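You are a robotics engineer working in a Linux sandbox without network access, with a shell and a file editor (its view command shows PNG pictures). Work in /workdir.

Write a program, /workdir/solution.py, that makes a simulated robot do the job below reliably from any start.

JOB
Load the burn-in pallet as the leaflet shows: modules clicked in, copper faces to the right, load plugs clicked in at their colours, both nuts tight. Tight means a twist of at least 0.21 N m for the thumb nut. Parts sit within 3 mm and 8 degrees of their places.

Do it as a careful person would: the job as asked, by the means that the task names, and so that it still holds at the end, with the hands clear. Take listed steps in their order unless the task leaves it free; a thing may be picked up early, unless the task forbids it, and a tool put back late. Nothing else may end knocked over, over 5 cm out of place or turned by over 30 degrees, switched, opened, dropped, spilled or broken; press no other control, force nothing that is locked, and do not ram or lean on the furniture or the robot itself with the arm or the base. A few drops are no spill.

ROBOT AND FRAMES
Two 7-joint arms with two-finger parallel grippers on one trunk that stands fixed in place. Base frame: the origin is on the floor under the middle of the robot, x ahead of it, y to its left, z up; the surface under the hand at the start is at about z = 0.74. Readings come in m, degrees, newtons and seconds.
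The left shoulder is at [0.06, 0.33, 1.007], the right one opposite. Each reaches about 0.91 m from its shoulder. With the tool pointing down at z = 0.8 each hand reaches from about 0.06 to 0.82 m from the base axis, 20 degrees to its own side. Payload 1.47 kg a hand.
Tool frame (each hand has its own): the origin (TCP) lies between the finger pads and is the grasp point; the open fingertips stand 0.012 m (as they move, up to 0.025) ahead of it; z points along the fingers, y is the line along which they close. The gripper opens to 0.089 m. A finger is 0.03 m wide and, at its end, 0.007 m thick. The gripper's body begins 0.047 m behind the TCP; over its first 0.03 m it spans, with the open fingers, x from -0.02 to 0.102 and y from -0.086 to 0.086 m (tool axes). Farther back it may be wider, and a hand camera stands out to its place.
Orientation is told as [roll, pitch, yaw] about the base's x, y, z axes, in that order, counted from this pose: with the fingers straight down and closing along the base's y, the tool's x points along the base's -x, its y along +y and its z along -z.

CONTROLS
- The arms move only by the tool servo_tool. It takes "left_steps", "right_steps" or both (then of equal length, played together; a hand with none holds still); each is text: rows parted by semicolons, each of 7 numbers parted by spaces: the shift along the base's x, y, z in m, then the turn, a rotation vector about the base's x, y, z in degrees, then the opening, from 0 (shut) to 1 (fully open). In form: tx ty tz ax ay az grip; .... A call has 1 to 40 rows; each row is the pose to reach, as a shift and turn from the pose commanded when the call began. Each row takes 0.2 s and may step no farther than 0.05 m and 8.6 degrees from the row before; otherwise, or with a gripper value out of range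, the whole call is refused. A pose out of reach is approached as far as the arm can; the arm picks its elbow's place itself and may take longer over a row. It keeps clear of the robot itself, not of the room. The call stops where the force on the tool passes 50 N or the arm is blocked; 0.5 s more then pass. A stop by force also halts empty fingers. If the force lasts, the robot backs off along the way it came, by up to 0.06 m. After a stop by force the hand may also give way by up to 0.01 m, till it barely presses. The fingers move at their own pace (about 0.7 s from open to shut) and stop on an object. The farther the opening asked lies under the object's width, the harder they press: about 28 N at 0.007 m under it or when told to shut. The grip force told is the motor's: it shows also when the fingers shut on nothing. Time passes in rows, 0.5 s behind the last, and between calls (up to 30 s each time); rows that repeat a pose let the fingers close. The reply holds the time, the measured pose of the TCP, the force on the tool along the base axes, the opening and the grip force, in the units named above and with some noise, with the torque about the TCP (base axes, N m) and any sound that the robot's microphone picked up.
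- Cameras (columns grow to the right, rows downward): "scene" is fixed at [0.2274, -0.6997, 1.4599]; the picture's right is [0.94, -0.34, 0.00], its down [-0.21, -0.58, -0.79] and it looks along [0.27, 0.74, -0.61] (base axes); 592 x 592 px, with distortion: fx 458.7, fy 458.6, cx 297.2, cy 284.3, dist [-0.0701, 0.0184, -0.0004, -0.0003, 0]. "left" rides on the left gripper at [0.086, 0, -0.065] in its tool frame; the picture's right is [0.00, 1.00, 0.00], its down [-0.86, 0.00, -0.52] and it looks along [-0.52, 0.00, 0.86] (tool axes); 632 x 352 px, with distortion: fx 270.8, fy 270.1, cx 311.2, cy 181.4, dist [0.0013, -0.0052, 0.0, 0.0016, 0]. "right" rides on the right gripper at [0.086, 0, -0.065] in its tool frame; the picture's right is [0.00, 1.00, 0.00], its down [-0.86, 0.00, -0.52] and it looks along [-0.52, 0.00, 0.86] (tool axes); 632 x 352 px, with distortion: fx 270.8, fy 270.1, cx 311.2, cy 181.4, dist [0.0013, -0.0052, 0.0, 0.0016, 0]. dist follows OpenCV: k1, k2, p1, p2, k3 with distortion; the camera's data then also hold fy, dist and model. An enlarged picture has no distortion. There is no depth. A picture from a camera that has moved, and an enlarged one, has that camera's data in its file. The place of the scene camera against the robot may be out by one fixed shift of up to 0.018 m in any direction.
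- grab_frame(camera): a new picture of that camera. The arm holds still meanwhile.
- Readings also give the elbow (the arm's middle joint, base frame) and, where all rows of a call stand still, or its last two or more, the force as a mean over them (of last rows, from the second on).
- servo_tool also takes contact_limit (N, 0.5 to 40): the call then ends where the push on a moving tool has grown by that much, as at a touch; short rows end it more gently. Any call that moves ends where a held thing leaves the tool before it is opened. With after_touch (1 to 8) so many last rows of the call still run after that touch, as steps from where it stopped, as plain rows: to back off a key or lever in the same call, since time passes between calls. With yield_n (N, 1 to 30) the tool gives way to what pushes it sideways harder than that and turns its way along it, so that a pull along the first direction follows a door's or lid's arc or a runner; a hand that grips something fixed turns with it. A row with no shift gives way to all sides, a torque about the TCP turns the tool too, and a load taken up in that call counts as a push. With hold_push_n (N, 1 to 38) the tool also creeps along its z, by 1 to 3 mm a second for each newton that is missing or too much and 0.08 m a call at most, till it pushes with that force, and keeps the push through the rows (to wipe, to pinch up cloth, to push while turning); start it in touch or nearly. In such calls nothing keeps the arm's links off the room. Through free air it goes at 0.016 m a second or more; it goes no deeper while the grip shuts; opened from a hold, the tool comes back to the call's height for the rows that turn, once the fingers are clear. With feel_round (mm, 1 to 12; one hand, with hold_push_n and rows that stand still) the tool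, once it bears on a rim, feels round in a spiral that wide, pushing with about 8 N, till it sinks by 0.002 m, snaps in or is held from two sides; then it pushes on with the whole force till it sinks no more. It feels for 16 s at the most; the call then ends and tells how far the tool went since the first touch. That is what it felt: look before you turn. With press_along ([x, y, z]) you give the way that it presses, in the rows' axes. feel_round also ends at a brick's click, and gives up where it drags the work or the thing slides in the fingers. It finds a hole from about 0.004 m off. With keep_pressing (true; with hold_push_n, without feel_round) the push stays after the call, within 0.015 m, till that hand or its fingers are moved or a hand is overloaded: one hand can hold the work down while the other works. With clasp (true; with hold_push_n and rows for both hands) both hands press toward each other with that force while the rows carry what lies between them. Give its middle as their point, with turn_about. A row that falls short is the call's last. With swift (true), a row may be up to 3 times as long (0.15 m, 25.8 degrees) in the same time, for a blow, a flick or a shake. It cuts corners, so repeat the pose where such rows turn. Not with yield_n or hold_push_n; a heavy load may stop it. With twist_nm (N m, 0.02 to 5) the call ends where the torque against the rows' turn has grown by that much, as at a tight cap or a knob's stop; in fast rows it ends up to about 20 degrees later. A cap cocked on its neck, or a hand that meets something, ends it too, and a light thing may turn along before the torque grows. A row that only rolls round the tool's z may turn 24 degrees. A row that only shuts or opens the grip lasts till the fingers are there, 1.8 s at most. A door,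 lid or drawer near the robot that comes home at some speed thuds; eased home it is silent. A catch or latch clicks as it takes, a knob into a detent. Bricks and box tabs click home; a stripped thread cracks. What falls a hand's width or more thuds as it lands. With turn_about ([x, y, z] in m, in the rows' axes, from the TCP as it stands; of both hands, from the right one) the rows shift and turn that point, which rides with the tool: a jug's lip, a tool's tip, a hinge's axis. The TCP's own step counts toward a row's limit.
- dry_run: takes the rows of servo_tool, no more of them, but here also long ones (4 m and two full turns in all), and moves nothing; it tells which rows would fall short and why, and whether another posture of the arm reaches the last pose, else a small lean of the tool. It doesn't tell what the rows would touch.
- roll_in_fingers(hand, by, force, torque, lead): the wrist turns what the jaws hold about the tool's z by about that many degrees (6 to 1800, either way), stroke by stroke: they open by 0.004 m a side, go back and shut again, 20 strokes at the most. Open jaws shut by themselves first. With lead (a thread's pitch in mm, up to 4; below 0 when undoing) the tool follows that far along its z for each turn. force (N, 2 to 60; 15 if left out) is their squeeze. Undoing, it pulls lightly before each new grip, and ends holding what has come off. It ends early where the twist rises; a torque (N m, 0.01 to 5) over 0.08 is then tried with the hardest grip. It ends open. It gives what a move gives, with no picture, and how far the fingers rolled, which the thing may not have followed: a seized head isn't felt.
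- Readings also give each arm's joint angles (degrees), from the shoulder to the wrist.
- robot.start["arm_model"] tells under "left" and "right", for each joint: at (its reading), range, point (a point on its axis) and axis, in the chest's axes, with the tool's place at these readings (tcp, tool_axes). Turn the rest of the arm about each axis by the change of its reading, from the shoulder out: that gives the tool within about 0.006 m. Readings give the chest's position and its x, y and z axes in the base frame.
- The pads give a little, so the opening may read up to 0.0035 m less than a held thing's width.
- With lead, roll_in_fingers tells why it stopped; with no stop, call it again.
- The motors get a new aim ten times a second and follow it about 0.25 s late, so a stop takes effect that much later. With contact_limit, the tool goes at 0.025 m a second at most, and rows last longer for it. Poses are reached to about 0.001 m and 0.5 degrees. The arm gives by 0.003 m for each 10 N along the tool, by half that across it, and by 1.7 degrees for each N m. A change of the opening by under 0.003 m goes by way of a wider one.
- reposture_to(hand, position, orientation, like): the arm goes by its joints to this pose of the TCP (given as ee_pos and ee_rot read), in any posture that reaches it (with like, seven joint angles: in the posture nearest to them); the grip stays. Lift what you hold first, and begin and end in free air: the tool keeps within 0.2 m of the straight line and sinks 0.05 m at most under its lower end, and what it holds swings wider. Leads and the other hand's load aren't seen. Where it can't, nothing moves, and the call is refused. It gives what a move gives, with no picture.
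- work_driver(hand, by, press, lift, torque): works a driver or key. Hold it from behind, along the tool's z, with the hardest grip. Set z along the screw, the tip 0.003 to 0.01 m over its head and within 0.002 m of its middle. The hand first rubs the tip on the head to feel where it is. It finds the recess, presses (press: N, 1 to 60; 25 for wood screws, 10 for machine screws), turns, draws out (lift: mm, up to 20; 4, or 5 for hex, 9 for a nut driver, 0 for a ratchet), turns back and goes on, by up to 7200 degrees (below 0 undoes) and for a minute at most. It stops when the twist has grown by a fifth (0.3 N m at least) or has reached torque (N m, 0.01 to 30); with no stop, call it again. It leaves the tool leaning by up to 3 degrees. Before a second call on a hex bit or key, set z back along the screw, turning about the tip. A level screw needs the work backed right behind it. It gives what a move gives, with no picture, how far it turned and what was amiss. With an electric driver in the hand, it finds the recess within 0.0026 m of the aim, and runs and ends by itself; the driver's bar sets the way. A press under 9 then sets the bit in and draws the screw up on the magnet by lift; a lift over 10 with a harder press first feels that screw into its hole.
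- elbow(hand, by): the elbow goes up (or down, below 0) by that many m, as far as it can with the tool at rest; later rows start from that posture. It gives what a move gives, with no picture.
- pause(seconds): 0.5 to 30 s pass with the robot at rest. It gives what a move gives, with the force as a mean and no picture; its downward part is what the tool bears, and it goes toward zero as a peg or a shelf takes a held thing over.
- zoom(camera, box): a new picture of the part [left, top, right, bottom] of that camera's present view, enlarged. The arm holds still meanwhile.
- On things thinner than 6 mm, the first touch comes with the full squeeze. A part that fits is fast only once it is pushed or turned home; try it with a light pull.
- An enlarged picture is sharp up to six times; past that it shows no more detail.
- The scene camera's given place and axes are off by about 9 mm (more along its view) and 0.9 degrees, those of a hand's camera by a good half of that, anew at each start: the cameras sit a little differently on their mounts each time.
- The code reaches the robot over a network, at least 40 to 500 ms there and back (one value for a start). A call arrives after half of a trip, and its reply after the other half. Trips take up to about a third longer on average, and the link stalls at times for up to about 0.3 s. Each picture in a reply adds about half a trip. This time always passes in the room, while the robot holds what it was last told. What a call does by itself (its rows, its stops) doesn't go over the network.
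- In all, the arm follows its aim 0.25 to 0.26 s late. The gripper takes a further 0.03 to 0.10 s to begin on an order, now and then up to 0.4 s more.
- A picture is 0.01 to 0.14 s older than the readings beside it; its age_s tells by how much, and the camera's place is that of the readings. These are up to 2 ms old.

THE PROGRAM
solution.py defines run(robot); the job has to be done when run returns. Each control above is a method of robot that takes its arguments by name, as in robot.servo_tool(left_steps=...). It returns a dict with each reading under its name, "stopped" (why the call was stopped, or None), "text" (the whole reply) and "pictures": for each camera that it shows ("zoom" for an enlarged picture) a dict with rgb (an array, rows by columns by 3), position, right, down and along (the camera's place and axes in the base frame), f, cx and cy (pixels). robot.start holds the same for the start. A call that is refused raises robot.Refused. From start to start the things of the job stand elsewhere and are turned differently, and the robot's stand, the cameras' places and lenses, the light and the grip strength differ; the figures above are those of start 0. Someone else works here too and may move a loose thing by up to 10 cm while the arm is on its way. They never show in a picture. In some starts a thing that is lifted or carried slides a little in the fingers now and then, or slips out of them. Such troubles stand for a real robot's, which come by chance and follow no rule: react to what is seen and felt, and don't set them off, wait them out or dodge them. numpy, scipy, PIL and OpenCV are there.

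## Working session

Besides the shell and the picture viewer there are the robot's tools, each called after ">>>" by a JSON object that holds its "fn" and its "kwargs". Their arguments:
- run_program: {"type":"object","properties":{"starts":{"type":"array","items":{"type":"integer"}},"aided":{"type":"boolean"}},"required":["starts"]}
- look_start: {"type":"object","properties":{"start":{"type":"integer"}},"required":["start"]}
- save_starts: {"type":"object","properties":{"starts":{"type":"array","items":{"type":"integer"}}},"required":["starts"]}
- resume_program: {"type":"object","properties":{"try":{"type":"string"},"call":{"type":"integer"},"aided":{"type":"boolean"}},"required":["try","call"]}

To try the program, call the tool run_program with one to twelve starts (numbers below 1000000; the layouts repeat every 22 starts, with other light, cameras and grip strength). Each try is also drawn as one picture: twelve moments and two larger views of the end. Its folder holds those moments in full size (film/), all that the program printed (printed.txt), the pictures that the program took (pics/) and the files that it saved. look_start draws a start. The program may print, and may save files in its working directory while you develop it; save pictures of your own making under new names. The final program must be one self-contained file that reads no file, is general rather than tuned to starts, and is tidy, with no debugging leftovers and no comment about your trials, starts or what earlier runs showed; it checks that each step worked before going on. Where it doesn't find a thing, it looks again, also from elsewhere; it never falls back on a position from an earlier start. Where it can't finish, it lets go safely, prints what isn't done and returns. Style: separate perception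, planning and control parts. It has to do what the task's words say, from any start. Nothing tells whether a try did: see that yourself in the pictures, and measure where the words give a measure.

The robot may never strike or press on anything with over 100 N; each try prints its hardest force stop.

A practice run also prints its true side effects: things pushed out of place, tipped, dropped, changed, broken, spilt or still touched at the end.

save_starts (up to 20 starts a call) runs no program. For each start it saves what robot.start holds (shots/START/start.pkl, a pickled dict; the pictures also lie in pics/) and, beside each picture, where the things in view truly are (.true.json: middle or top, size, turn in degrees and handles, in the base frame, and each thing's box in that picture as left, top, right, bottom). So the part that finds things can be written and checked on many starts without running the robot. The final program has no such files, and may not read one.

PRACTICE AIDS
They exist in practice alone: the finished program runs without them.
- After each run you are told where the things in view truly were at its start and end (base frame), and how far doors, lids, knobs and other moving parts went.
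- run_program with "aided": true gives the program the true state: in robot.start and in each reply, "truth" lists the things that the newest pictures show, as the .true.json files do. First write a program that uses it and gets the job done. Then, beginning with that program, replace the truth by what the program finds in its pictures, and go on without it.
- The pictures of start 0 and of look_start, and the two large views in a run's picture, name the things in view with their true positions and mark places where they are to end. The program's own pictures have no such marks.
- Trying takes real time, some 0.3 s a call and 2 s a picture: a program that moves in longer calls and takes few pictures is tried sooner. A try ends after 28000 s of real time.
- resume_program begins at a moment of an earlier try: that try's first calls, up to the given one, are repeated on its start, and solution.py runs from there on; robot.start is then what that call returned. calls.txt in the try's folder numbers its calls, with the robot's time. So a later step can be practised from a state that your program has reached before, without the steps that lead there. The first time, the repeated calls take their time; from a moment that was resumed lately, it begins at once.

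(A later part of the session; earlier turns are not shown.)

```bash
cd /workdir; ls runs; cat runs/*3_start0/printed.txt; cat runs/*3_start0/calls.txt; ls runs/*3_start0/pics
```

```text
002_start0
003_start0
/workdir/runs/003_start0 3.13.15 (main, Aug  5 2026, 12:25:43) [GCC 15.3.0] ['Refused', 'start']
True
dict_keys(['stopped', 'text', 'time_s', 'left_ee_pos', 'left_ee_rot', 'left_force', 'left_ft_torque', 'left_gripper_width', 'left_grip_force', 'left_joint angles', 'left_elbow', 'right_ee_pos', 'right_ee_rot', 'right_force', 'right_ft_torque', 'right_gripper_width', 'right_grip_force', 'right_joint angles', 'right_elbow', 'chest position', 'chest axes', 'truth', 'pictures', 'arm_model'])
[{'name': 'burn-in pallet', 'centre': [0.604, 0.122, 0.793], 'size': [0.34, 0.17, 0.106], 'yaw': -91.0, 'tilt': 0, 'foot_top_z': [0.74, 0.846]}, {'name': 'locking bar', 'centre': [0.723, 0.13, 0.746], 'size': [0.33, 0.028, 0.012], 'yaw': -90.0, 'tilt': 0, 'foot_top_z': [0.74, 0.752]}, {'name': 'heat sink', 'centre': [0.424, 0.116, 0.767], 'size': [0.038, 0.041, 0.054], 'yaw': -30.0, 'tilt': 0, 'foot_top_z': [0.74, 0.794]}, {'name': 'heat sink', 'centre': [0.424, 0.03, 0.767], 'size': [0.038, 0.041, 0.054], 'yaw': -160.0, 'tilt': 0, 'foot_top_z': [0.74, 0.794]}, {'name': 'heat sink', 'centre': 
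1.4998953342437744 time_s: 1.2
left_ee_pos: [0.4757, 0.3314, 1.002]
left_ee_rot: [0.1, 0.3, 0.1]
left_force: [-0.3, 0.2, -0.4]
left_ft_torque: [0.0, -0.03, -0.02]
left_gripper_width: 0.0888
left_grip_force: 0.1
left_joint angles: [71.2, -27.0, -61.1, 122.0, -24.4, 73.7, -159.5]
left_elbow: [0.0666, 0.448, 1.2806]
right_ee_pos: [0.3823, -0.0842, 1.0912]
right_ee_rot: [0.0, 0.0, 0.0]
right_force: [0.4, -0.9, -0.1]
right_ft_torque: [0.04, -0.03, -0.01]
right_gripper_width: 0.0888
right_grip_force: 0.1
right_joint angles: [44.8, -14.2, -6.4, 111.3, -1.6, 82.8, -141.3]
right_elbow: [0.0495, -0.3485, 1.3042]
left joints allow a turn about the tool's z of: [50.0, -350.0]
chest position: [-0.0001, 0.0, 1.0069]
chest axes: [[1.0, 0.0, 0.0], [0.0, 1.0, 0.0], [0.0, 0.0, 1.0]] ['stopped', 'text', 'time_s', 'left_ee_pos', 'left_ee_rot', 'left_force', 'left_ft_torque', 'left_gripper_width', 'left_grip_force', 'left_joint angles', 'left_elbow', 'right_ee_pos', 'right_ee_rot', 'right_force', 'right_ft_torque', 'right_gripper_width', 'right_grip_force', 'right_joint angles', 'right_elbow', "left joints allow a turn about the tool's z of", 'chest position', 'chest axes', 'truth', 'pictures'] []
7.158717632293701 time_s: 9.9
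left_ee_pos: [0.4751, 0.3312, 1.0024]
left_ee_rot: [-0.1, 0.1, 77.8]
left_force: [-1.1, 0.9, 0.4]
left_ft_torque: [0.03, 0.01, -0.01]
left_gripper_width: 0.0888
left_grip_force: 0.0
left_joint angles: [54.7, -18.7, -49.0, 123.1, -14.8, 70.0, -89.8]
left_elbow: [0.056, 0.4039, 1.2952]
right_ee_pos: [0.3823, -0.0841, 1.0912]
right_ee_rot: [0.0, 0.0, 0.0]
right_force: [-0.2, -0.8, 0.1]
right_ft_torque: [0.02, 0.01, 0.01]
right_gripper_width: 0.0888
right_grip_force: 0.0
right_joint angles: [44.8, -14.2, -6.4, 111.2, -1.6, 82.8, -141.3]
right_elbow: [0.0495, -0.3485, 1.3042]
left joints allow a turn about the tool's z of: [120.0, -270.0]
chest position: [-0.0001, 0.0, 1.0069]
chest axes: [[1.0, 0.0, 0.0], [0.0, 1.0, 0.0], [0.0, 0.0, 1.0]] []
2.1729037761688232 taken ['stopped', 'text', 'taken', 'truth', 'pictures'] {'position': array([0.4566, 0.2464, 1.0664]), 'right': array([-9.773e-01,  2.118e-01, -8.000e-04]), 'down': array([0.181 , 0.8373, 0.5159]), 'along': array([ 0.1099,  0.504 , -0.8567]), 'f': 270.8, 'cx': 311.2, 'cy': 181.4, 'fy': 270.1, 'dist': array([ 0.0013, -0.0052,  0.    ,  0.0016,  0.    ]), 'model': 'radial', 'age_s': 0.029}
0.9183690547943115 1.99 times; it has an f, cx and cy of its own (351, 632, 3) {'position': array([0.4566, 0.2464, 1.0664]), 'right': array([-9.773e-01,  2.120e-01, -9.000e-04]), 'down': array([0.1812, 0.8373, 0.5158]), 'along': array([ 0.1101,  0.5039, -0.8567]), 'f': 537.7, 'cx': 307.3, 'cy': 186.2, 'age_s': 0.049}
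1.0216820240020752 1.75 times; it has an f, cx and cy of its own (351, 632, 3) {'position': array([0.4566, 0.2465, 1.0665]), 'right': array([-0.9773,  0.2121, -0.001 ]), 'down': array([0.1812, 0.8373, 0.5158]), 'along': array([ 0.1102,  0.5039, -0.8567]), 'f': 473.4, 'cx': 335.9, 'cy': 230.6, 'age_s': 0.031}
0.7849745750427246 0.98 times; it has an f, cx and cy of its own (351, 632, 3) {'position': array([0.4566, 0.2465, 1.0665]), 'right': array([-0.9773,  0.2121, -0.001 ]), 'down': array([0.1812, 0.8373, 0.5158]), 'along': array([ 0.1102,  0.5038, -0.8567]), 'f': 264.4, 'cx': 313.0, 'cy': 181.0, 'age_s': 0.04}
0.6674437522888184 {'stopped': None, 'text': 'right hand would fall short: row 2 (row 2: the arm is stretched; short by 0.167 m and 0.0 degrees; no clear posture reaches the last pose from here)', 'right hand would fall short': 'row 2 (row 2: the arm is stretched; short by 0.167 m and 0.0 degrees; no clear posture reaches the last pose from here)', 'truth': [{'name': 'burn-in pallet', 'centre': [0.604, 0.122, 0.793], 'size': [0.34, 0.17, 0.106], 'yaw': -91.0, 'tilt': 0, 'foot_top_z': [0.74, 0.846]}, {'name': 'locking bar', 'centre': [0.723, 0.13, 0.746], 'size': [0.33, 0.028, 0.012], 'yaw': -90.0, 'tilt': 0, 'foot_top_z': [0.74, 0.752]}, {'name': 'heat sink', 'centre': [0.424, 0.116, 0.767], 'size': [0.038, 0.041, 0.054], 'yaw': -30.0, 'tilt': 0, 'foot_top_z': [0.74, 0.794]}, {'name': 'heat sink', 'centre': [0.424, 0.03, 0.767], 'size': [0.038, 0.041, 0.054], 'yaw': -160.0, 'tilt': 0, 'foot_top_z': [0.74, 0.794]}, {'name': 'heat sink', 'centre': [0.317, -0.151, 0.767], 'size': [0.038, 0.041, 0.054], 'yaw': 35.0, 'tilt': 0, 'foot_top_z': [0.74, 0.794]}, {'name': 'heat sink', 'centre': [0.789, -0.317, 0.767], 'size': [0.038, 0.041, 0.054], 'yaw': 173.0, 'tilt': 0, 'foot_top_z':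 [0.74, 0.794]}, {'name': 'heat sink', 'centre': [0.776, -0.17, 0.767], 'size': [0.038, 0.041, 0.054], 'yaw': -174.0, 'tilt': 0, 'foot_top_z': [0.74, 0.794]}, {'name': 'long sleeve', 'centre': [0.604, 0.51, 0.773], 'size': [0.022, 0.022, 0.066], 'yaw': -125.0, 'tilt': 0, 'foot_top_z': [0.74, 0.806]}, {'name': 'long sleeve', 'centre': [0.767, 0.259, 0.773], 'size': [0.022, 0.022, 0.066], 'yaw': 113.0, 'tilt': 0, 'foot_top_z': [0.74, 0.806]}, {'name': 'power module', 'centre': [0.368, 0.27, 0.761], 'size': [0.02, 0.09, 0.042], 'yaw': 160.0, 'tilt': 0, 'foot_top_z': [0.74, 0.782]}, {'name': 'power module', 'centre': [0.489, 0.388, 0.761], 'size': [0.02, 0.09, 0.042], 'yaw': 87.0, 'tilt': 0, 'foot_top_z': [0.74, 0.782]}, {'name': 'power module', 'centre': [0.466, 0.542, 0.761], 'size': [0.02, 0.09, 0.042], 'yaw': -68.0, 'tilt': 0, 'foot_top_z': [0.74, 0.782]}, {'name': 'power module', 'centre': [0.65, 0.357, 0.761], 'size': [0.02, 0.09, 0.042], 'yaw': -95.0, 'tilt': 0, 'foot_top_z': [0.74, 0.782]}, {'name': 'power module', 'centre': [0.657, 0.455, 0.761], 'size': [0.02, 0.09, 0.042], 'yaw': -101.0, 'tilt': 0, 'foot_top_z': [0.74, 0.782]}, {'name': 'white load plug', 'centre': [0.566, -0.109, 0.748], 'size': [0.032, 0.016, 0.042], 'yaw': -125.0, 'tilt': 90, 'foot_top_z': [0.74, 0.756]}, {'name': 'yellow load plug', 'centre': [0.563, -0.308, 0.748], 'size': [0.032, 0.016, 0.042], 'yaw': 82.0, 'tilt': 90, 'foot_top_z': [0.74, 0.756]}], 'pictures': {}}
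4.8229241371154785 time_s: 17.1
left_ee_pos: [0.4751, 0.3313, 1.0025]
left_ee_rot: [-0.1, 0.1, 77.8]
left_force: [-0.6, 1.2, -0.1]
left_ft_torque: [0.01, 0.02, 0.01]
left_gripper_width: 0.0888
left_grip_force: 0.1
left_joint angles: [54.7, -18.7, -49.0, 123.1, -14.8, 70.0, -89.9]
left_elbow: [0.056, 0.4039, 1.2952]
right_ee_pos: [0.5, -0.2995, 1.0003]
right_ee_rot: [0.0, 20.2, 30.0]
right_force: [0.3, 0.1, 0.4]
right_ft_torque: [-0.01, 0.0, 0.0]
right_gripper_width: 0.0888
right_grip_force: 0.1
right_joint angles: [74.5, 40.8, -89.3, 97.7, 25.7, 96.8, 130.0]
right_elbow: [0.1614, -0.1596, 1.2271]
chest position: [-0.0001, 0.0001, 1.0069]
chest axes: [[1.0, 0.0, 0.0], [0.0, 1.0, -0.0001], [0.0, 0.0001, 1.0]]
1.4762263298034668 time_s: 18.3
left_ee_pos: [0.4752, 0.3314, 1.0025]
left_ee_rot: [-0.1, 0.1, 77.8]
left_force: [0.3, -0.1, -0.3]
left_ft_torque: [0.0, 0.0, 0.0]
left_gripper_width: 0.0888
left_grip_force: 0.2
left_joint angles: [54.7, -18.7, -49.0, 123.1, -14.8, 70.0, -89.9]
left_elbow: [0.056, 0.4039, 1.2952]
right_ee_pos: [0.4998, -0.2996, 1.0002]
right_ee_rot: [0.0, 20.2, 30.0]
right_force: [-0.6, -0.1, -0.1]
right_ft_torque: [-0.05, 0.04, 0.03]
right_gripper_width: 0.0888
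right_grip_force: 0.0
right_joint angles: [72.9, 55.4, -98.7, 96.4, 37.3, 104.0, 120.0]
right_elbow: [0.1759, -0.1166, 1.1812]
chest position: [-0.0001, 0.0001, 1.0069]
chest axes: [[1.0, 0.0, 0.0], [0.0, 1.0, 0.0], [0.0, 0.0, 1.0]]
1.0995709896087646 time_s: 20.0
left_ee_pos: [0.4751, 0.3314, 1.0025]
left_ee_rot: [-0.1, 0.1, 77.8]
left_force: [0.1, 0.3, -0.3]
left_mean force: [0.11, 0.33, 0.0]
left_ft_torque: [0.01, 0.02, -0.01]
left_gripper_width: 0.0888
left_grip_force: 0.1
left_joint angles: [54.7, -18.7, -49.0, 123.1, -14.8, 70.0, -89.9]
left_elbow: [0.056, 0.4039, 1.2952]
right_ee_pos: [0.4997, -0.2996, 1.0001]
right_ee_rot: [0.1, 20.2, 30.0]
right_force: [-0.2, 0.2, -0.2]
right_mean force: [-0.02, -0.08, 0.01]
right_ft_torque: [-0.03, -0.02, 0.0]
right_gripper_width: 0.0888
right_grip_force: 0.0
right_joint angles: [72.9, 55.4, -98.6, 96.4, 37.2, 104.0, 120.1]
right_elbow: [0.1759, -0.1166, 1.1812]
chest position: [-0.0001, 0.0, 1.0069]
chest axes: [[1.0, 0.0, 0.0], [0.0, 1.0, 0.0], [0.0, 0.0, 1.0]] ['stopped', 'text', 'time_s', 'left_ee_pos', 'left_ee_rot', 'left_force', 'left_mean force', 'left_ft_torque', 'left_gripper_width', 'left_grip_force', 'left_joint angles', 'left_elbow', 'right_ee_pos', 'right_ee_rot', 'right_force', 'right_mean force', 'right_ft_torque', 'right_gripper_width', 'right_grip_force', 'right_joint angles', 'right_elbow', 'chest position', 'chest axes', 'truth', 'pictures']
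1 1.2 s servo_tool
2 9.9 s servo_tool
3 10.1 s grab_frame
4 10.3 s zoom
5 10.6 s zoom
6 10.8 s zoom
7 11.0 s dry_run
8 17.1 s reposture_to
9 18.3 s elbow
10 20.0 s pause
000_left.json
000_left.png
000_right.json
000_right.png
000_scene.json
000_scene.png
004_left.json
004_left.png
005_zoom.json
005_zoom.png
006_zoom.json
006_zoom.png
007_zoom.json
007_zoom.png
```

```bash
cd /workdir && mkdir -p dev && cat > dev/kintest.py <<'EOF'
import pickle, numpy as np
from scipy.spatial.transform import Rotation as Rot
s=pickle.load(open('shots/0/start.pkl','rb'))
np.set_printoptions(precision=4,suppress=True)
def fk(m,q):
    R=np.eye(3);t=np.zeros(3);pts=[];axs=[]
    for i in range(7):
        a=np.array(m['axis'][i]);a/=np.linalg.norm(a);p=np.array(m['point'][i])
        pts.append(R@p+t);axs.append(R@a)
        Ri=Rot.from_rotvec(a*np.radians(q[i]-m['at'][i])).as_matrix()
        t=R@(p-Ri@p)+t;R=R@Ri
    return R@np.array(m['tcp'])+t, R@np.array(m['tool_axes']).T,np.array(pts),np.array(axs)
for h in ['left','right']:
    m=s['arm_model'][h]
    p,R,pts,axs=fk(m,np.zeros(7));print(h,p,R,pts,axs,sep='\n')
m=s['arm_model']['right']
p,R,_,_=fk(m,[74.5, 40.8, -89.3, 97.7, 25.7, 96.8, 130.0]);print(p+[0,0,1.007], Rot.from_matrix(R@np.diag([-1,1,-1])).as_euler('xyz',degrees=True))
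m=s['arm_model']['left']
p,R,_,_=fk(m,[54.7, -18.7, -49.0, 123.1, -14.8, 70.0, -89.9]);print(p+[0,0,1.007], Rot.from_matrix(R@np.diag([-1,1,-1])).as_euler('xyz',degrees=True))
for i in range(20):
    s=pickle.load(open(f'shots/{i}/start.pkl','rb'))
    print(i,s['left_joint angles'],s['right_joint angles'], fk(s['arm_model']['left'],np.zeros(7))[0], fk(s['arm_model']['right'],np.zeros(7))[0])
EOF
python3 dev/kintest.py; pip list 2>/dev/null | head -40; which gcc g++ cc
```

```text
left
[-0.0412  0.3301  0.8823]
[[-1.     -0.0001 -0.0001]
 [ 0.0001 -1.     -0.0001]
 [-0.0001 -0.0001  1.    ]]
[[ 0.06    0.33    0.    ]
 [ 0.06    0.33    0.    ]
 [ 0.06    0.33    0.293 ]
 [ 0.1124  0.3301  0.293 ]
 [ 0.0349  0.33    0.6355]
 [ 0.0349  0.33    0.6355]
 [-0.0411  0.3301  0.7326]]
[[ 0.      0.     -1.    ]
 [-0.0001  1.      0.    ]
 [ 0.      0.     -1.    ]
 [-0.      1.      0.    ]
 [-0.     -0.0001 -1.    ]
 [ 0.      1.      0.    ]
 [ 0.0001  0.0001 -1.    ]]
right
[-0.041  -0.3301  0.8824]
[[-1.     -0.0001 -0.    ]
 [ 0.0001 -1.     -0.0001]
 [-0.     -0.0001  1.    ]]
[[ 0.06   -0.33    0.    ]
 [ 0.06   -0.33    0.    ]
 [ 0.06   -0.33    0.293 ]
 [ 0.1125 -0.33    0.293 ]
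 [ 0.035  -0.33    0.6356]
 [ 0.035  -0.33    0.6356]
 [-0.041  -0.3301  0.7326]]
[[ 0.      0.      1.    ]
 [ 0.      1.      0.    ]
 [ 0.     -0.      1.    ]
 [-0.      1.      0.0001]
 [-0.     -0.0001  1.    ]
 [ 0.0001  1.      0.0001]
 [-0.     -0.0001  1.    ]]
[ 0.5002 -0.2999  1.0004] [ 0.0254 20.1813 29.9084]
[0.475  0.3308 1.0025] [-0.0639  0.1101 77.7124]
0 [60.7, -42.7, -42.2, 125.9, -27.1, 88.6, -152.3] [44.8, -14.2, -6.5, 111.2, -1.6, 82.8, -141.3] [-0.0412  0.3301  0.8823] [-0.041  -0.3301  0.8824]
1 [60.6, -22.4, -21.6, 114.3, -8.1, 86.7, -138.9] [84.7, -24.3, -49.7, 114.8, -18.5, 81.9, -139.6] [-0.0409  0.3299  0.8822] [-0.041  -0.3299  0.8824]
2 [48.0, -9.5, -19.0, 115.4, -3.2, 73.6, -149.8] [81.0, -31.4, -47.6, 121.3, -22.9, 81.8, -138.6] [-0.0409  0.3301  0.8824] [-0.0408 -0.33    0.8823]
3 [56.7, -43.9, -31.6, 126.2, -21.3, 92.9, -148.4] [45.3, -14.3, -7.1, 108.2, -1.8, 86.0, -141.5] [-0.041   0.33    0.8823] [-0.0409 -0.33    0.8823]
4 [72.5, -44.5, -37.9, 118.8, -25.8, 98.1, -140.5] [42.8, -12.9, -4.0, 112.1, -0.9, 80.8, -141.0] [-0.041   0.3297  0.8822] [-0.0409 -0.3299  0.8824]
5 [60.6, -24.9, -21.8, 113.7, -9.0, 89.6, -139.3] [79.2, -33.4, -45.3, 119.9, -23.2, 85.4, -139.1] [-0.0409  0.33    0.8822] [-0.0411 -0.33    0.8823]
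6 [39.3, -15.0, -13.7, 114.3, -3.6, 80.4, -153.3] [83.3, -27.1, -48.7, 117.1, -20.3, 82.0, -139.2] [-0.0408  0.3299  0.8823] [-0.0411 -0.3301  0.8822]
7 [83.1, -38.3, -48.3, 123.4, -27.7, 85.0, -135.6] [56.5, -19.0, -17.9, 117.0, -5.8, 81.2, -139.6] [-0.0409  0.33    0.8824] [-0.0409 -0.33    0.8823]
8 [61.1, -27.4, -22.8, 117.9, -10.3, 87.8, -138.9] [84.8, -24.1, -49.7, 114.5, -18.4, 82.0, -139.7] [-0.0411  0.33    0.8823] [-0.0411 -0.3299  0.8822]
9 [27.9, -19.7, -19.0, 124.4, -6.5, 74.4, -168.2] [83.2, -20.0, -50.4, 118.8, -15.8, 74.8, -141.2] [-0.0411  0.33    0.8823] [-0.0409 -0.3301  0.8823]
10 [39.1, -16.1, -14.0, 115.6, -3.9, 80.0, -153.7] [-53.9, -14.7, 7.8, 108.5, 2.0, 86.1, 133.5] [-0.041   0.3299  0.8823] [-0.041  -0.33    0.8823]
11 [55.9, -43.7, -44.6, 128.8, -29.1, 86.0, -157.3] [45.1, -14.6, -7.0, 109.3, -1.8, 85.2, -141.5] [-0.0408  0.33    0.8825] [-0.0409 -0.33    0.8823]
12 [36.2, -25.8, -16.2, 125.6, -7.1, 79.3, -157.1] [85.2, -23.8, -50.3, 115.6, -18.4, 80.6, -139.5] [-0.041   0.33    0.8823] [-0.0408 -0.3299  0.8822]
13 [-29.9, -15.9, -17.3, 121.3, -4.8, 74.1, 134.8] [46.0, -17.4, -8.8, 112.7, -2.7, 84.5, -142.2] [-0.0409  0.33    0.8822] [-0.0408 -0.3301  0.8823]
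14 [53.3, -21.3, -15.9, 114.6, -5.7, 85.9, -141.1] [64.9, -28.3, -25.5, 118.1, -11.8, 87.9, -137.4] [-0.0409  0.3301  0.8823] [-0.0411 -0.33    0.8822]
15 [71.5, -28.1, -40.9, 120.1, -18.1, 82.3, -143.3] [52.5, -17.1, -14.1, 107.8, -4.1, 88.9, -140.9] [-0.0409  0.3301  0.8823] [-0.041  -0.33    0.8823]
16 [68.8, -36.4, -38.1, 120.6, -21.5, 89.6, -143.3] [38.7, -11.4, 0.0, 105.1, 0.0, 86.2, -141.3] [-0.0408  0.33    0.8823] [-0.041  -0.3301  0.8822]
17 [84.5, -33.2, -50.4, 122.9, -25.4, 80.7, -136.4] [60.2, -11.6, -30.2, 114.3, -6.0, 75.9, -148.0] [-0.0411  0.33    0.8824] [-0.0411 -0.33    0.8823]
18 [63.6, -45.6, -35.4, 126.5, -24.5, 93.0, -144.2] [24.7, 5.8, 13.5, 90.3, -1.4, 84.1, -141.7] [-0.0409  0.33    0.8823] [-0.0412 -0.33    0.8823]
19 [39.4, -15.3, -14.4, 121.7, -3.9, 73.1, -153.3] [77.9, -36.3, -43.7, 119.4, -24.1, 88.7, -139.1] [-0.041   0.33    0.8823] [-0.041  -0.33    0.8824]which: no gcc in (/usr/local/sbin:/usr/local/bin:/usr/sbin:/usr/bin:/sbin:/bin)
which: no g++ in (/usr/local/sbin:/usr/local/bin:/usr/sbin:/usr/bin:/sbin:/bin)
which: no cc in (/usr/local/sbin:/usr/local/bin:/usr/sbin:/usr/bin:/sbin:/bin)
```

```bash
cd /workdir && cat > dev/xlib.py <<'EOF'
"""Exploration helpers (development only)."""
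import numpy as np, pickle, time
from scipy.spatial.transform import Rotation as Rot
np.set_printoptions(precision=4, suppress=True, linewidth=200)
R0=np.diag([-1.,1,-1])
def Rx(a): return Rot.from_euler('x',a,degrees=True).as_matrix()
def Ry(a): return Rot.from_euler('y',a,degrees=True).as_matrix()
def Rz(a): return Rot.from_euler('z',a,degrees=True).as_matrix()
def ori(yaw,tilt=0,side=0): return Rz(yaw)@Ry(tilt)@Rx(side)@R0
def rpy(R): return Rot.from_matrix(R@R0).as_euler('xyz',degrees=True)
def from_rpy(e): return Rot.from_euler('xyz',e,degrees=True).as_matrix()@R0
SH={'left':np.array([.06,.33,1.007]),'right':np.array([.06,-.33,1.007])}
E=np.array([.0525,0,.293]);F=np.array([-.0775,0,.3425]);T6=np.array([-.076,0,.2468])
LIM=np.array([[-175,175],[-116,118],[-175,175],[-3,181],[-175,175],[-95,178],[-175,175.]])
def ik(hand,p,R):
    out=[]
    for q7 in np.arange(-170,171,2.):
        R6=R@np.diag([-1,-1,1])@Rz(-q7); d=p-R6@T6-SH[hand]
        c=(d@d-E@E-F@F)/(2*np.linalg.norm(E)*np.linalg.norm(F))
        if abs(c)>1: continue
        q4=22.91+np.degrees(np.arccos(c)); W4=Ry(-q4)@E+F; d6=R6.T@d
        s=-d6[1]/W4[0]
        if abs(s)>1: continue
        q5=np.arcsin(s)
        q6=np.degrees(np.arctan2(W4[0]*np.cos(q5),W4[2])-np.arctan2(d6[0],d6[2])); q6=(q6+180)%360-180
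        q5=np.degrees(q5)
        R3=R6@Ry(-q6)@Rz(-q5)@Ry(-q4)
        a,b,c=Rot.from_matrix(R3).as_euler('ZYZ',degrees=True)
        for q in ([a,b,c],[(a+360)%360-180,-b,(c+360)%360-180]):
            q=np.array(q+[q4,q5,q6,q7])
            if hand=='left': q=q*[-1,1,-1,1,-1,1,-1]
            if np.all(q>LIM[:,0]+3) and np.all(q<LIM[:,1]-3): out.append((abs(q5)+.2*abs(q[2]),q))
    return min(out,key=lambda t:t[0])[1] if out else None
CAMP=np.array([.086,0,-.065]); CAMA=np.array([-.5165,0,.8563])
class X:
    def __init__(s,robot):
        s.r=robot; s.last=robot.start; s.grip={'left':1,'right':1}; s.n=0; s.f=open('log.txt','w'); s.shots=[]
    def log(s,*a): print(*a,file=s.f,flush=True)
    def pose(s,h): return np.array(s.last[h+'_ee_pos']),from_rpy(s.last[h+'_ee_rot'])
    def rep(s,h,tag=''):
        r=s.last; s.log(tag,h,'t',r['time_s'],r[h+'_ee_pos'],r[h+'_ee_rot'],'F',r[h+'_force'],r.get(h+'_mean force'),'T',r[h+'_ft_torque'],'w',r[h+'_gripper_width'],r[h+'_grip_force'],'q',r[h+'_joint angles'],'STOP' if r['stopped'] else '',r['stopped'] or '',{k:v for k,v in r.items() if not k.startswith(('left_','right_','chest','left joints','right joints')) and k not in('text','truth','pictures','time_s','stopped','arm_model')})
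    def jump(s,h,p,R):
        q=ik(h,np.array(p),R)
        kw={} if q is None else dict(like=[float(v) for v in q])
        s.last=s.r.reposture_to(hand=h,position=[float(v) for v in p],orientation=[float(v) for v in rpy(R)],**kw); s.log('like',q); s.rep(h,'jump')
    def rows(s,h,rows,tag='',**kw):
        txt=';'.join(' '.join('%.5f'%v for v in r) for r in rows); s.grip[h]=rows[-1][6]
        s.last=s.r.servo_tool(**{h+'_steps':txt},**kw); s.rep(h,tag); return s.last
    def move(s,h,p=None,R=None,grip=None,step=.045,hold=1,tag='move',**kw):
        p0,Ra=s.pose(h); p=p0 if p is None else np.array(p); R=Ra if R is None else R
        return s.rel(h,p-p0,Rot.from_matrix(R@Ra.T).as_rotvec(degrees=True),grip,step,hold,tag,**kw)
    def rel(s,h,d,rv=(0,0,0),grip=None,step=.045,hold=1,tag='rel',**kw):
        d=np.array(d,float);rv=np.array(rv,float)
        n=max(1,int(np.ceil(max(np.linalg.norm(d)/step,np.linalg.norm(rv)/8.2))))
        g=s.grip[h] if grip is None else grip
        return s.rows(h,[[*(d*min(1,i/n)),*(rv*min(1,i/n)),g] for i in range(1,n+1+hold)],tag,**kw)
    def fingers(s,h,w): return s.rows(h,[[0,0,0,0,0,0,max(0,min(1,w/.089))]]*2,'grip')
    def view_pose(s,T,d,R): return np.array(T)-d*(R@CAMA)-R@CAMP,R
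    def look(s,h,T,d,R,jump=False):
        p,R=s.view_pose(T,d,R)
        (s.jump if jump else s.move)(h,p,R)
        s.last=s.r.pause(seconds=.5)
    def shot(s,cam,name,z=1,c=None):
        if z==1: r=s.r.grab_frame(camera=cam); pic=r['pictures'][cam]
        else:
            W,H=(592,592) if cam=='scene' else (632,352)
            c=c if c is not None else (W/2,H/2)
            x=min(max(c[0],W/2/z),W-W/2/z);y=min(max(c[1],H/2/z),H-H/2/z)
            r=s.r.zoom(camera=cam,box=[int(round(v)) for v in (x-W/2/z,y-H/2/z,x+W/2/z,y+H/2/z)]); pic=r['pictures']['zoom']
        pic=dict(pic); pic['cam']=cam; pic['name']=name; pic['reading']={k:v for k,v in s.last.items() if k not in('pictures','text','truth','arm_model')}; pic['truth']=r.get('truth')
        s.shots.append(pic); pickle.dump(s.shots,open('shots.pkl','wb'))
        return pic
    def shot_at(s,cam,name,z,P):
        if cam=='scene': q=s.r.start['pictures'].get('scene') or s.scene; v=np.array(P)-q['position']; c=(q['cx']+q['f']*(v@q['right'])/(v@q['along']),q['cy']+q['f']*(v@q['down'])/(v@q['along']))
        else:
            p,R=s.pose(cam); v=R.T@(np.array(P)-p)-CAMP; dn=np.array([-.8563,0,-.5165]); c=(311.2+270.8*v[1]/(v@CAMA),181.4+270.1*(v@dn)/(v@CAMA))
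        return s.shot(cam,name,z,c)
EOF
cat > dev/sheet.py <<'EOF'
import sys,pickle,cv2,numpy as np
def sheet(ims,cols,path,labels=None):
    h=max(i.shape[0] for i in ims);w=max(i.shape[1] for i in ims);rows=(len(ims)+cols-1)//cols
    M=np.zeros((rows*h,cols*w,3),np.uint8)
    for k,im in enumerate(ims):
        im=np.ascontiguousarray(im if im.ndim==3 else np.dstack([im]*3)).copy()
        if labels: cv2.putText(im,str(labels[k]),(4,14),0,.5,(255,255,0),1)
        M[k//cols*h:k//cols*h+im.shape[0],k%cols*w:k%cols*w+im.shape[1]]=im
    cv2.imwrite(path,M[...,::-1])
if __name__=='__main__':
    S=pickle.load(open(sys.argv[1]+'/shots.pkl','rb'));cols=int(sys.argv[2])
    idx=eval('list(%s)'%sys.argv[3]) if len(sys.argv)>3 else range(len(S))
    sheet([S[i]['rgb'] for i in idx],cols,'/tmp/m.png',['%d %s'%(i,S[i]['name']) for i in idx])
EOF
cat > solution.py <<'EOF'
import sys; sys.path.insert(0,'/workdir/dev')
from xlib import *
def run(robot):
    x=X(robot); x.log(time.time())
    T={}
    for t in robot.start['truth']: T.setdefault(t['name'],[]).append(t)
    P=np.array(T['burn-in pallet'][0]['centre']); P[2]=.752
    x.jump('right',[.4,-.4,1.05],ori(180,20))
    x.jump('left',*x.view_pose(P,.33,ori(180,31)))
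    x.look('left',P,.33,ori(180,31)); x.shot('left','top'); x.shot('left','top2',1.5)
    for dy in (-.11,0,.11):
        for dx in (-.04,.04): x.shot_at('left','topz',3.5,P+[dx,dy,0])
    x.shot_at('scene','hand',3,x.pose('left')[0]+[0,0,.08])
    x.look('left',P,.3,ori(100,0)); x.shot('left','a',1.3)
    x.shot_at('scene','hand',3,x.pose('left')[0]+[0,0,.08])
    x.look('left',P,.3,ori(30,0)); x.shot('left','b',1.3); x.shot_at('left','bz',4,P+[-.03,.1,0.01])
    x.shot_at('scene','hand',3,x.pose('left')[0]+[0,0,.08])
    x.look('left',P,.3,ori(130,10)); x.shot('left','c',1.3)
    x.look('left',P,.3,ori(230,10)); x.shot('left','d',1.3); x.shot_at('left','dz',4,P+[.02,.1,0.03])
    M=np.array(T['power module'][0]['centre'])
    for yaw in (250,160,70):
        x.look('left',M,.2,ori(yaw,-10 if yaw!=160 else 31)); x.shot('left','mod',2.5)
    x.look('left',[.55,.42,.74],.42,ori(180,31)); x.shot('left','survey')
    x.look('right',[.6,-.25,.74],.42,ori(180,31)); x.shot('right','survey')
    H=np.array(T['heat sink'][2]['centre']); a=T['heat sink'][2]['yaw']
    for yaw,t in ((a+90,-15),(a+90,31),(a+180,-15)):
        x.look('right',H,.2,ori(yaw,t)); x.shot('right','sink',3)
    Y=np.array(T['yellow load plug'][0]['centre'])
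    for yaw,t in ((172,31),(172,-15),(90,-15)):
        x.look('right',Y,.2,ori(yaw,t)); x.shot('right','plug',5)
    x.look('right',[.68,-.17,.75],.25,ori(180,31)); x.shot('right','rack',1.5)
    x.shot_at('right','nut',5,[.6,-.2,.75])
    x.log(time.time())
EOF
```

```text
(no output)
```

>>> {"fn": "run_program", "kwargs": {"starts": [0,3], "aided": true}}

```text
start 0: the program ran to its end; ended at 85 s after 66 calls; force stops 0; side effects: none; picture: runs/004_start0/film.png
truly, at the start (base frame, m): burn-in pallet middle [0.604, 0.122, 0.793], turned -91.0 degrees; locking bar middle [0.723, 0.13, 0.746], turned -90.0 degrees; heat sink middle [0.424, 0.116, 0.767], turned -30.0 degrees; heat sink middle [0.424, 0.03, 0.767], turned -160.0 degrees; heat sink middle [0.317, -0.151, 0.767], turned 35.0 degrees; heat sink middle [0.789, -0.317, 0.767], turned 173.0 degrees; heat sink middle [0.776, -0.17, 0.767], turned -174.0 degrees; long sleeve middle [0.604, 0.51, 0.773], turned -125.0 degrees; long sleeve middle [0.767, 0.259, 0.773], turned 113.0 degrees; power module middle [0.368, 0.27, 0.761], turned 160.0 degrees; power module middle [0.489, 0.388, 0.761], turned 87.0 degrees; power module middle [0.466, 0.542, 0.761], turned -68.0 degrees; power module middle [0.65, 0.357, 0.761], turned -95.0 degrees; power module middle [0.657, 0.455, 0.761], turned -101.0 degrees; white load plug middle [0.566, -0.109, 0.748], turned -125.0 degrees; yellow load plug middle [0.563, -0.308, 0.748], turned 82.0 degrees
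truly, at the end (base frame, m): burn-in pallet middle [0.604, 0.122, 0.793], turned -91.0 degrees; locking bar middle [0.723, 0.13, 0.746], turned -90.0 degrees; heat sink middle [0.424, 0.116, 0.767], turned -30.0 degrees; heat sink middle [0.424, 0.03, 0.767], turned -160.0 degrees; heat sink middle [0.317, -0.151, 0.767], turned 35.0 degrees; heat sink middle [0.789, -0.317, 0.767], turned 173.0 degrees; heat sink middle [0.776, -0.17, 0.767], turned -174.0 degrees; long sleeve middle [0.604, 0.51, 0.773], turned -125.0 degrees; long sleeve middle [0.767, 0.259, 0.773], turned 113.0 degrees; power module middle [0.368, 0.27, 0.761], turned 160.0 degrees; power module middle [0.489, 0.388, 0.761], turned 87.0 degrees; power module middle [0.466, 0.542, 0.761], turned -68.0 degrees; power module middle [0.65, 0.357, 0.761], turned -95.0 degrees; power module middle [0.657, 0.455, 0.761], turned -101.0 degrees; white load plug middle [0.566, -0.109, 0.748], turned -125.0 degrees; yellow load plug middle [0.563, -0.308, 0.748], turned 82.0 degrees

start 3: the program ran to its end; ended at 89 s after 66 calls; force stops 0; side effects: none; picture: runs/004_start3/film.png
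truly, at the start (base frame, m): burn-in pallet middle [0.6, 0.125, 0.793], turned -93.0 degrees; locking bar middle [0.755, 0.124, 0.746], turned -88.0 degrees; heat sink middle [0.532, -0.185, 0.767], turned -100.0 degrees; heat sink middle [0.417, 0.184, 0.767], turned -89.0 degrees; heat sink middle [0.365, -0.146, 0.767], turned -64.0 degrees; heat sink middle [0.689, -0.352, 0.767], turned 158.0 degrees; heat sink middle [0.34, -0.037, 0.767], turned -130.0 degrees; long sleeve middle [0.611, 0.551, 0.773], turned -43.0 degrees; long sleeve middle [0.346, 0.431, 0.773], turned -61.0 degrees; power module middle [0.365, 0.318, 0.761], turned 69.0 degrees; power module middle [0.551, 0.358, 0.761], turned -73.0 degrees; power module middle [0.427, 0.4, 0.761], turned 98.0 degrees; power module middle [0.669, 0.374, 0.761], turned -92.0 degrees; power module middle [0.664, 0.423, 0.761], turned 88.0 degrees; white load plug middle [0.505, -0.09, 0.748], turned -160.0 degrees; yellow load plug middle [0.617, -0.174, 0.748], turned -110.0 degrees
truly, at the end (base frame, m): burn-in pallet middle [0.6, 0.125, 0.793], turned -93.0 degrees; locking bar middle [0.755, 0.124, 0.746], turned -88.0 degrees; heat sink middle [0.532, -0.185, 0.767], turned -100.0 degrees; heat sink middle [0.417, 0.184, 0.767], turned -89.0 degrees; heat sink middle [0.689, -0.352, 0.767], turned 158.0 degrees; heat sink middle [0.34, -0.037, 0.767], turned -130.0 degrees; long sleeve middle [0.611, 0.551, 0.773], turned -43.0 degrees; long sleeve middle [0.346, 0.431, 0.773], turned -61.0 degrees; power module middle [0.365, 0.318, 0.761], turned 69.0 degrees; power module middle [0.551, 0.358, 0.761], turned -73.0 degrees; power module middle [0.427, 0.4, 0.761], turned 98.0 degrees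; power module middle [0.669, 0.374, 0.761], turned -92.0 degrees; power module middle [0.664, 0.423, 0.761], turned 88.0 degrees; white load plug middle [0.505, -0.09, 0.748], turned -160.0 degrees; yellow load plug middle [0.617, -0.174, 0.748], turned -110.0 degrees; orange load plug middle [0.773, -0.223, 0.748], turned -89.0 degrees
```

```bash
cd /workdir; ls runs; for d in runs/00[45]*; do head -1 $d/log.txt; tail -1 $d/log.txt; done; cut -c1-250 runs/004*/log.txt; python3 dev/sheet.py runs/004* 3 "range(0,8)"
```

```text
002_start0
003_start0
004_start0
004_start3
1797879875.6184804
1797879992.4929597
1797879875.618548
1797879995.9552763
1797879875.6184804
like [ -6.9979 -42.4572  -5.754  145.3814   0.2024  57.332  -12.    ]
jump right t 3.4 [0.3999, -0.3999, 1.0498] [0.0, 20.3, 179.9] F [-0.6, -0.3, 0.2] None T [0.02, -0.03, 0.0] w 0.0888 0.2 q [-7.0, -42.7, -5.7, 145.7, 0.3, 57.0, -11.9]   {}
like [-56.0686 -13.7104  79.3775 128.7179   0.5227  25.5584  26.    ]
jump left t 7.8 [0.5645, 0.1218, 0.9818] [0.3, 30.9, -179.6] F [-1.1, 0.9, 0.4] None T [0.03, 0.01, -0.01] w 0.0888 0.0 q [-55.2, -12.3, 78.6, 128.7, -2.2, 25.6, 28.2]   {}
move left t 8.8 [0.5638, 0.123, 0.982] [-0.3, 31.1, 179.6] F [0.4, 0.4, 0.3] None T [0.03, -0.02, 0.04] w 0.0888 0.1 q [-54.5, -12.6, 77.9, 129.0, -2.2, 25.4, 27.6]   {}
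move left t 15.4 [0.6159, 0.0539, 0.9436] [0.2, 0.2, 100.1] F [-0.3, -0.1, -0.3] None T [0.0, -0.04, -0.02] w 0.0888 0.0 q [-125.8, -37.1, 139.5, 77.4, 24.3, 74.2, -67.0]   {}
move left t 19.8 [0.5443, 0.087, 0.9444] [-0.4, 0.0, 29.9] F [-0.1, -0.6, 0.1] None T [0.01, 0.0, -0.03] w 0.0888 0.0 q [-124.1, -17.0, 147.0, 102.3, 10.5, 63.4, -130.8]   {}
move left t 25.3 [0.6268, 0.0952, 0.9528] [0.2, 9.8, 130.2] F [0.1, -0.6, 0.6] None T [0.01, 0.0, -0.02] w 0.0888 0.0 q [-123.0, -29.0, 134.6, 91.6, 29.5, 61.8, -45.9]   {}
move left t 30.1 [0.6258, 0.1493, 0.9529] [0.2, 10.1, -129.9] F [-0.1, -0.2, 0.8] None T [0.0, 0.01, -0.02] w 0.0888 0.1 q [-108.3, -42.2, 110.3, 90.5, 32.8, 69.2, 49.0]   {}
move left t 34.1 [0.3796, 0.303, 0.8638] [0.1, -10.0, -110.1] F [0.3, -0.9, 1.0] None T [0.03, 0.05, -0.01] w 0.0888 0.0 q [-59.9, -31.6, 58.1, 150.0, 41.5, 60.7, 37.8]   {}
move left t 40.2 [0.3382, 0.2868, 0.8605] [4.8, 25.1, 176.7] F [-0.1, -0.1, 0.4] None T [0.03, 0.0, 0.0] w 0.0888 0.1 q [28.6, -55.5, -42.8, 180.9, -55.8, 30.6, 34.4]   {'left hand out of reach, approached as far as the arm can': "row 11 (row 11: the
move left t 45.2 [0.3565, 0.2371, 0.862] [0.2, -10.3, 70.0] F [-0.4, -0.1, -0.4] None T [-0.01, 0.02, -0.02] w 0.0888 0.1 q [81.1, -37.3, -56.9, 153.7, -47.6, 61.8, -50.6]   {}
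move left t 50.6 [0.5103, 0.4202, 1.0607] [0.1, 31.1, -179.9] F [-0.3, -0.3, -0.5] None T [0.02, 0.0, -0.01] w 0.0888 0.0 q [46.4, -41.9, -49.9, 135.3, -40.6, 46.8, 17.3]   {}
move right t 53.9 [0.5596, -0.2486, 1.0602] [-0.2, 30.6, -179.9] F [-0.7, 0.8, 0.1] None T [0.03, 0.02, 0.02] w 0.0888 0.0 q [-4.2, -16.0, 13.9, 129.6, -2.0, 35.8, 11.4]   {}
move right t 58.0 [0.3416, -0.1879, 0.8648] [0.2, -15.0, 124.6] F [-0.3, 0.1, 0.4] None T [0.01, 0.0, -0.02] w 0.0888 0.1 q [-1.2, -18.5, 19.7, 152.4, 25.8, 52.9, 55.4]   {}
move right t 61.5 [0.2949, -0.1178, 0.8665] [0.1, 31.1, 125.3] F [-0.2, -0.2, 0.4] None T [-0.02, 0.0, 0.01] w 0.0888 0.1 q [-8.5, -28.9, 68.0, 149.6, -3.2, 53.2, 111.1]   {}
move right t 66.4 [0.3534, -0.1266, 0.8663] [0.0, -15.0, -145.2] F [-0.3, -0.5, 0.2] None T [0.0, -0.02, 0.01] w 0.0888 0.1 q [6.8, -1.8, 27.9, 134.7, 0.9, 61.9, -0.8]   {}
move right t 70.4 [0.5232, -0.3029, 0.8481] [0.2, 30.7, 172.2] F [-0.4, -0.2, -0.1] None T [-0.03, -0.01, 0.01] w 0.0888 0.0 q [-24.2, 2.0, 20.0, 146.5, -67.7, 2.8, 70.5]   {}
move right t 74.1 [0.6078, -0.3138, 0.8457] [0.0, -14.6, 171.8] F [0.7, 0.1, 0.5] None T [-0.03, 0.0, 0.0] w 0.0888 0.2 q [-22.2, 37.2, 30.0, 88.6, -14.9, 73.4, 19.1]   {}
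move right t 78.3 [0.563, -0.3519, 0.8453] [0.1, -15.1, 90.1] F [-0.3, -0.1, -0.6] None T [-0.03, 0.03, 0.02] w 0.0888 0.2 q [-29.5, 18.2, 23.0, 117.2, 10.6, 48.5, 75.3]   {}
move right t 83.2 [0.6403, -0.1695, 0.9006] [-0.1, 31.1, -179.8] F [0.4, -0.3, -0.4] None T [0.01, -0.01, 0.01] w 0.0888 0.0 q [-7.1, 16.5, 22.8, 119.9, -43.5, 18.9, 51.2]   {}
1797879992.4929597
1797879875.618548
like [ -6.9979 -42.4572  -5.754  145.3814   0.2024  57.332  -12.    ]
jump right t 3.4 [0.4003, -0.4001, 1.0501] [-0.1, 20.1, 179.9] F [0.2, 0.3, -0.4] None T [0.02, -0.02, 0.01] w 0.0886 0.1 q [-7.2, -42.4, -5.7, 145.4, 0.4, 57.2, -12.1]   {}
like [-52.3448 -13.7473  75.6348 129.738    0.3234  25.4089  26.    ]
jump left t 7.8 [0.5602, 0.1251, 0.9822] [0.2, 31.2, -179.9] F [-0.6, -0.3, 0.0] None T [-0.06, -0.03, 0.01] w 0.0885 0.1 q [-51.2, -13.2, 74.5, 130.0, -0.7, 25.0, 26.8]   {}
move left t 8.8 [0.5602, 0.1243, 0.9819] [-0.4, 31.0, 179.7] F [0.4, -0.1, 0.0] None T [0.03, 0.0, -0.03] w 0.0885 0.0 q [-52.1, -13.2, 75.5, 129.6, -1.5, 25.6, 27.3]   {}
move left t 15.5 [0.6123, 0.0569, 0.9428] [0.2, -0.2, 100.3] F [0.3, -0.4, -0.1] None T [0.01, -0.03, 0.01] w 0.0885 0.1 q [-123.9, -37.0, 137.2, 78.8, 25.1, 74.2, -67.6]   {}
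move left t 19.9 [0.5399, 0.0915, 0.944] [-0.2, -0.1, 29.8] F [-0.5, 0.1, -0.3] None T [0.02, -0.01, -0.02] w 0.0885 0.1 q [-121.6, -16.2, 144.4, 103.8, 10.6, 63.1, -131.2]   {}
move left t 25.5 [0.6227, 0.0971, 0.9538] [0.2, 10.1, 130.1] F [-0.3, 0.0, 0.2] None T [0.01, 0.01, -0.01] w 0.0885 0.0 q [-120.7, -28.6, 132.1, 93.1, 30.5, 61.4, -46.8]   {}
move left t 30.4 [0.6211, 0.1525, 0.9532] [-0.1, 10.1, -129.9] F [-0.1, 0.0, 0.2] None T [0.0, 0.0, -0.01] w 0.0885 0.1 q [-106.7, -43.0, 108.1, 91.6, 34.1, 69.7, 48.0]   {}
move left t 34.5 [0.3759, 0.354, 0.8622] [0.2, -10.3, -110.1] F [-0.4, -0.6, 0.1] None T [0.0, 0.03, 0.02] w 0.0885 0.1 q [-69.6, -31.0, 58.7, 149.7, 40.1, 61.5, 29.6]   {}
move left t 41.4 [0.3315, 0.3308, 0.8616] [1.9, 29.4, 165.3] F [0.9, -0.4, 0.3] None T [-0.01, 0.0, 0.01] w 0.0885 0.1 q [33.7, -111.0, -82.3, 181.1, -89.9, 82.4, 18.7]   {'left hand out of reach, approached as far as the arm can': 'row 12 (row 12: j
move left t 46.3 [0.3542, 0.2838, 0.8627] [0.0, -9.9, 69.7] F [0.5, -0.3, 0.6] None T [0.0, 0.01, -0.02] w 0.0885 0.0 q [92.1, -75.6, -66.9, 153.8, -69.8, 94.2, -42.3]   {}
move left t 51.6 [0.5093, 0.4217, 1.0598] [0.2, 30.9, 180.0] F [0.4, -0.5, 0.2] None T [0.01, -0.03, 0.02] w 0.0885 0.0 q [74.3, -73.0, -55.3, 131.5, -71.1, 76.8, 35.3]   {}
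move right t 55.1 [0.5627, -0.2488, 1.056] [-0.2, 31.0, 179.8] F [-0.2, 1.5, -0.6] None T [0.01, 0.01, -0.02] w 0.0886 0.1 q [-4.6, -15.4, 14.3, 129.9, -2.5, 34.6, 12.1]   {}
move right t 61.4 [0.3225, -0.1667, 0.8689] [0.1, -15.2, 26.2] F [0.2, -0.3, 0.4] None T [0.03, 0.0, -0.05] w 0.0886 0.0 q [-5.7, -44.7, 46.4, 167.2, 47.2, 40.2, 153.8]   {}
move right t 65.1 [0.4026, -0.1285, 0.8659] [0.0, 31.0, 26.0] F [0.1, -0.4, -0.5] None T [0.0, 0.04, -0.02] w 0.0886 0.1 q [-100.1, -31.4, 121.6, 108.9, 22.3, 87.4, 164.3]   {}
move right t 70.0 [0.3828, -0.1853, 0.8658] [-0.1, -15.1, 115.9] F [0.1, 0.1, 0.0] None T [-0.02, -0.01, 0.0] w 0.0886 0.1 q [-94.0, 31.8, 110.3, 147.4, -19.8, 48.1, 97.7]   {}
move right t 74.1 [0.5777, -0.1677, 0.8503] [0.0, 31.2, 172.0] F [-0.4, -0.2, -0.3] None T [-0.01, -0.02, -0.02] w 0.0886 0.1 q [-32.1, 20.5, 51.7, 128.1, -75.9, 27.8, 88.1]   {}
move right t 77.6 [0.6614, -0.1804, 0.8446] [-0.2, -15.1, 172.2] F [-0.6, 0.8, 0.3] None T [0.03, -0.01, 0.04] w 0.0886 0.0 q [-13.5, 60.9, 51.3, 59.4, -35.0, 89.1, 36.7]   {}
move right t 82.1 [0.6157, -0.22, 0.8474] [0.3, -15.1, 89.7] F [0.0, 0.0, 0.1] None T [0.01, 0.0, -0.03] w 0.0886 0.1 q [-36.9, 36.1, 50.1, 105.1, -15.7, 49.3, 107.3]   {}
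move right t 87.0 [0.64, -0.1694, 0.8985] [-0.1, 31.0, -179.9] F [0.2, -0.2, -0.7] None T [-0.01, 0.03, -0.02] w 0.0886 0.0 q [-32.6, 24.1, 51.3, 117.7, -61.6, 27.5, 62.4]   {}
1797879995.9552763Traceback (most recent call last):
  File "/workdir/dev/sheet.py", line 11, in <module>
    S=pickle.load(open(sys.argv[1]+'/shots.pkl','rb'));cols=int(sys.argv[2])
                                                            ~~~^^^^^^^^^^^^^
ValueError: invalid literal for int() with base 10: 'runs/004_start3'
```

```bash
cd /workdir; python3 dev/sheet.py runs/004_start0 3 "[0,1,9,11,12,14,15,16,13]"; cp /tmp/m.png /tmp/m1.png;  python3 dev/sheet.py runs/004_start0 3 "range(17,31)"; cp /tmp/m.png /tmp/m2.png; python3 dev/sheet.py runs/004_start0 3 "[8,10,13]"
```

```text
Traceback (most recent call last):
  File "/workdir/dev/sheet.py", line 13, in <module>
    sheet([S[i]['rgb'] for i in idx],cols,'/tmp/m.png',['%d %s'%(i,S[i]['name']) for i in idx])
           ~^^^
IndexError: list index out of range
```

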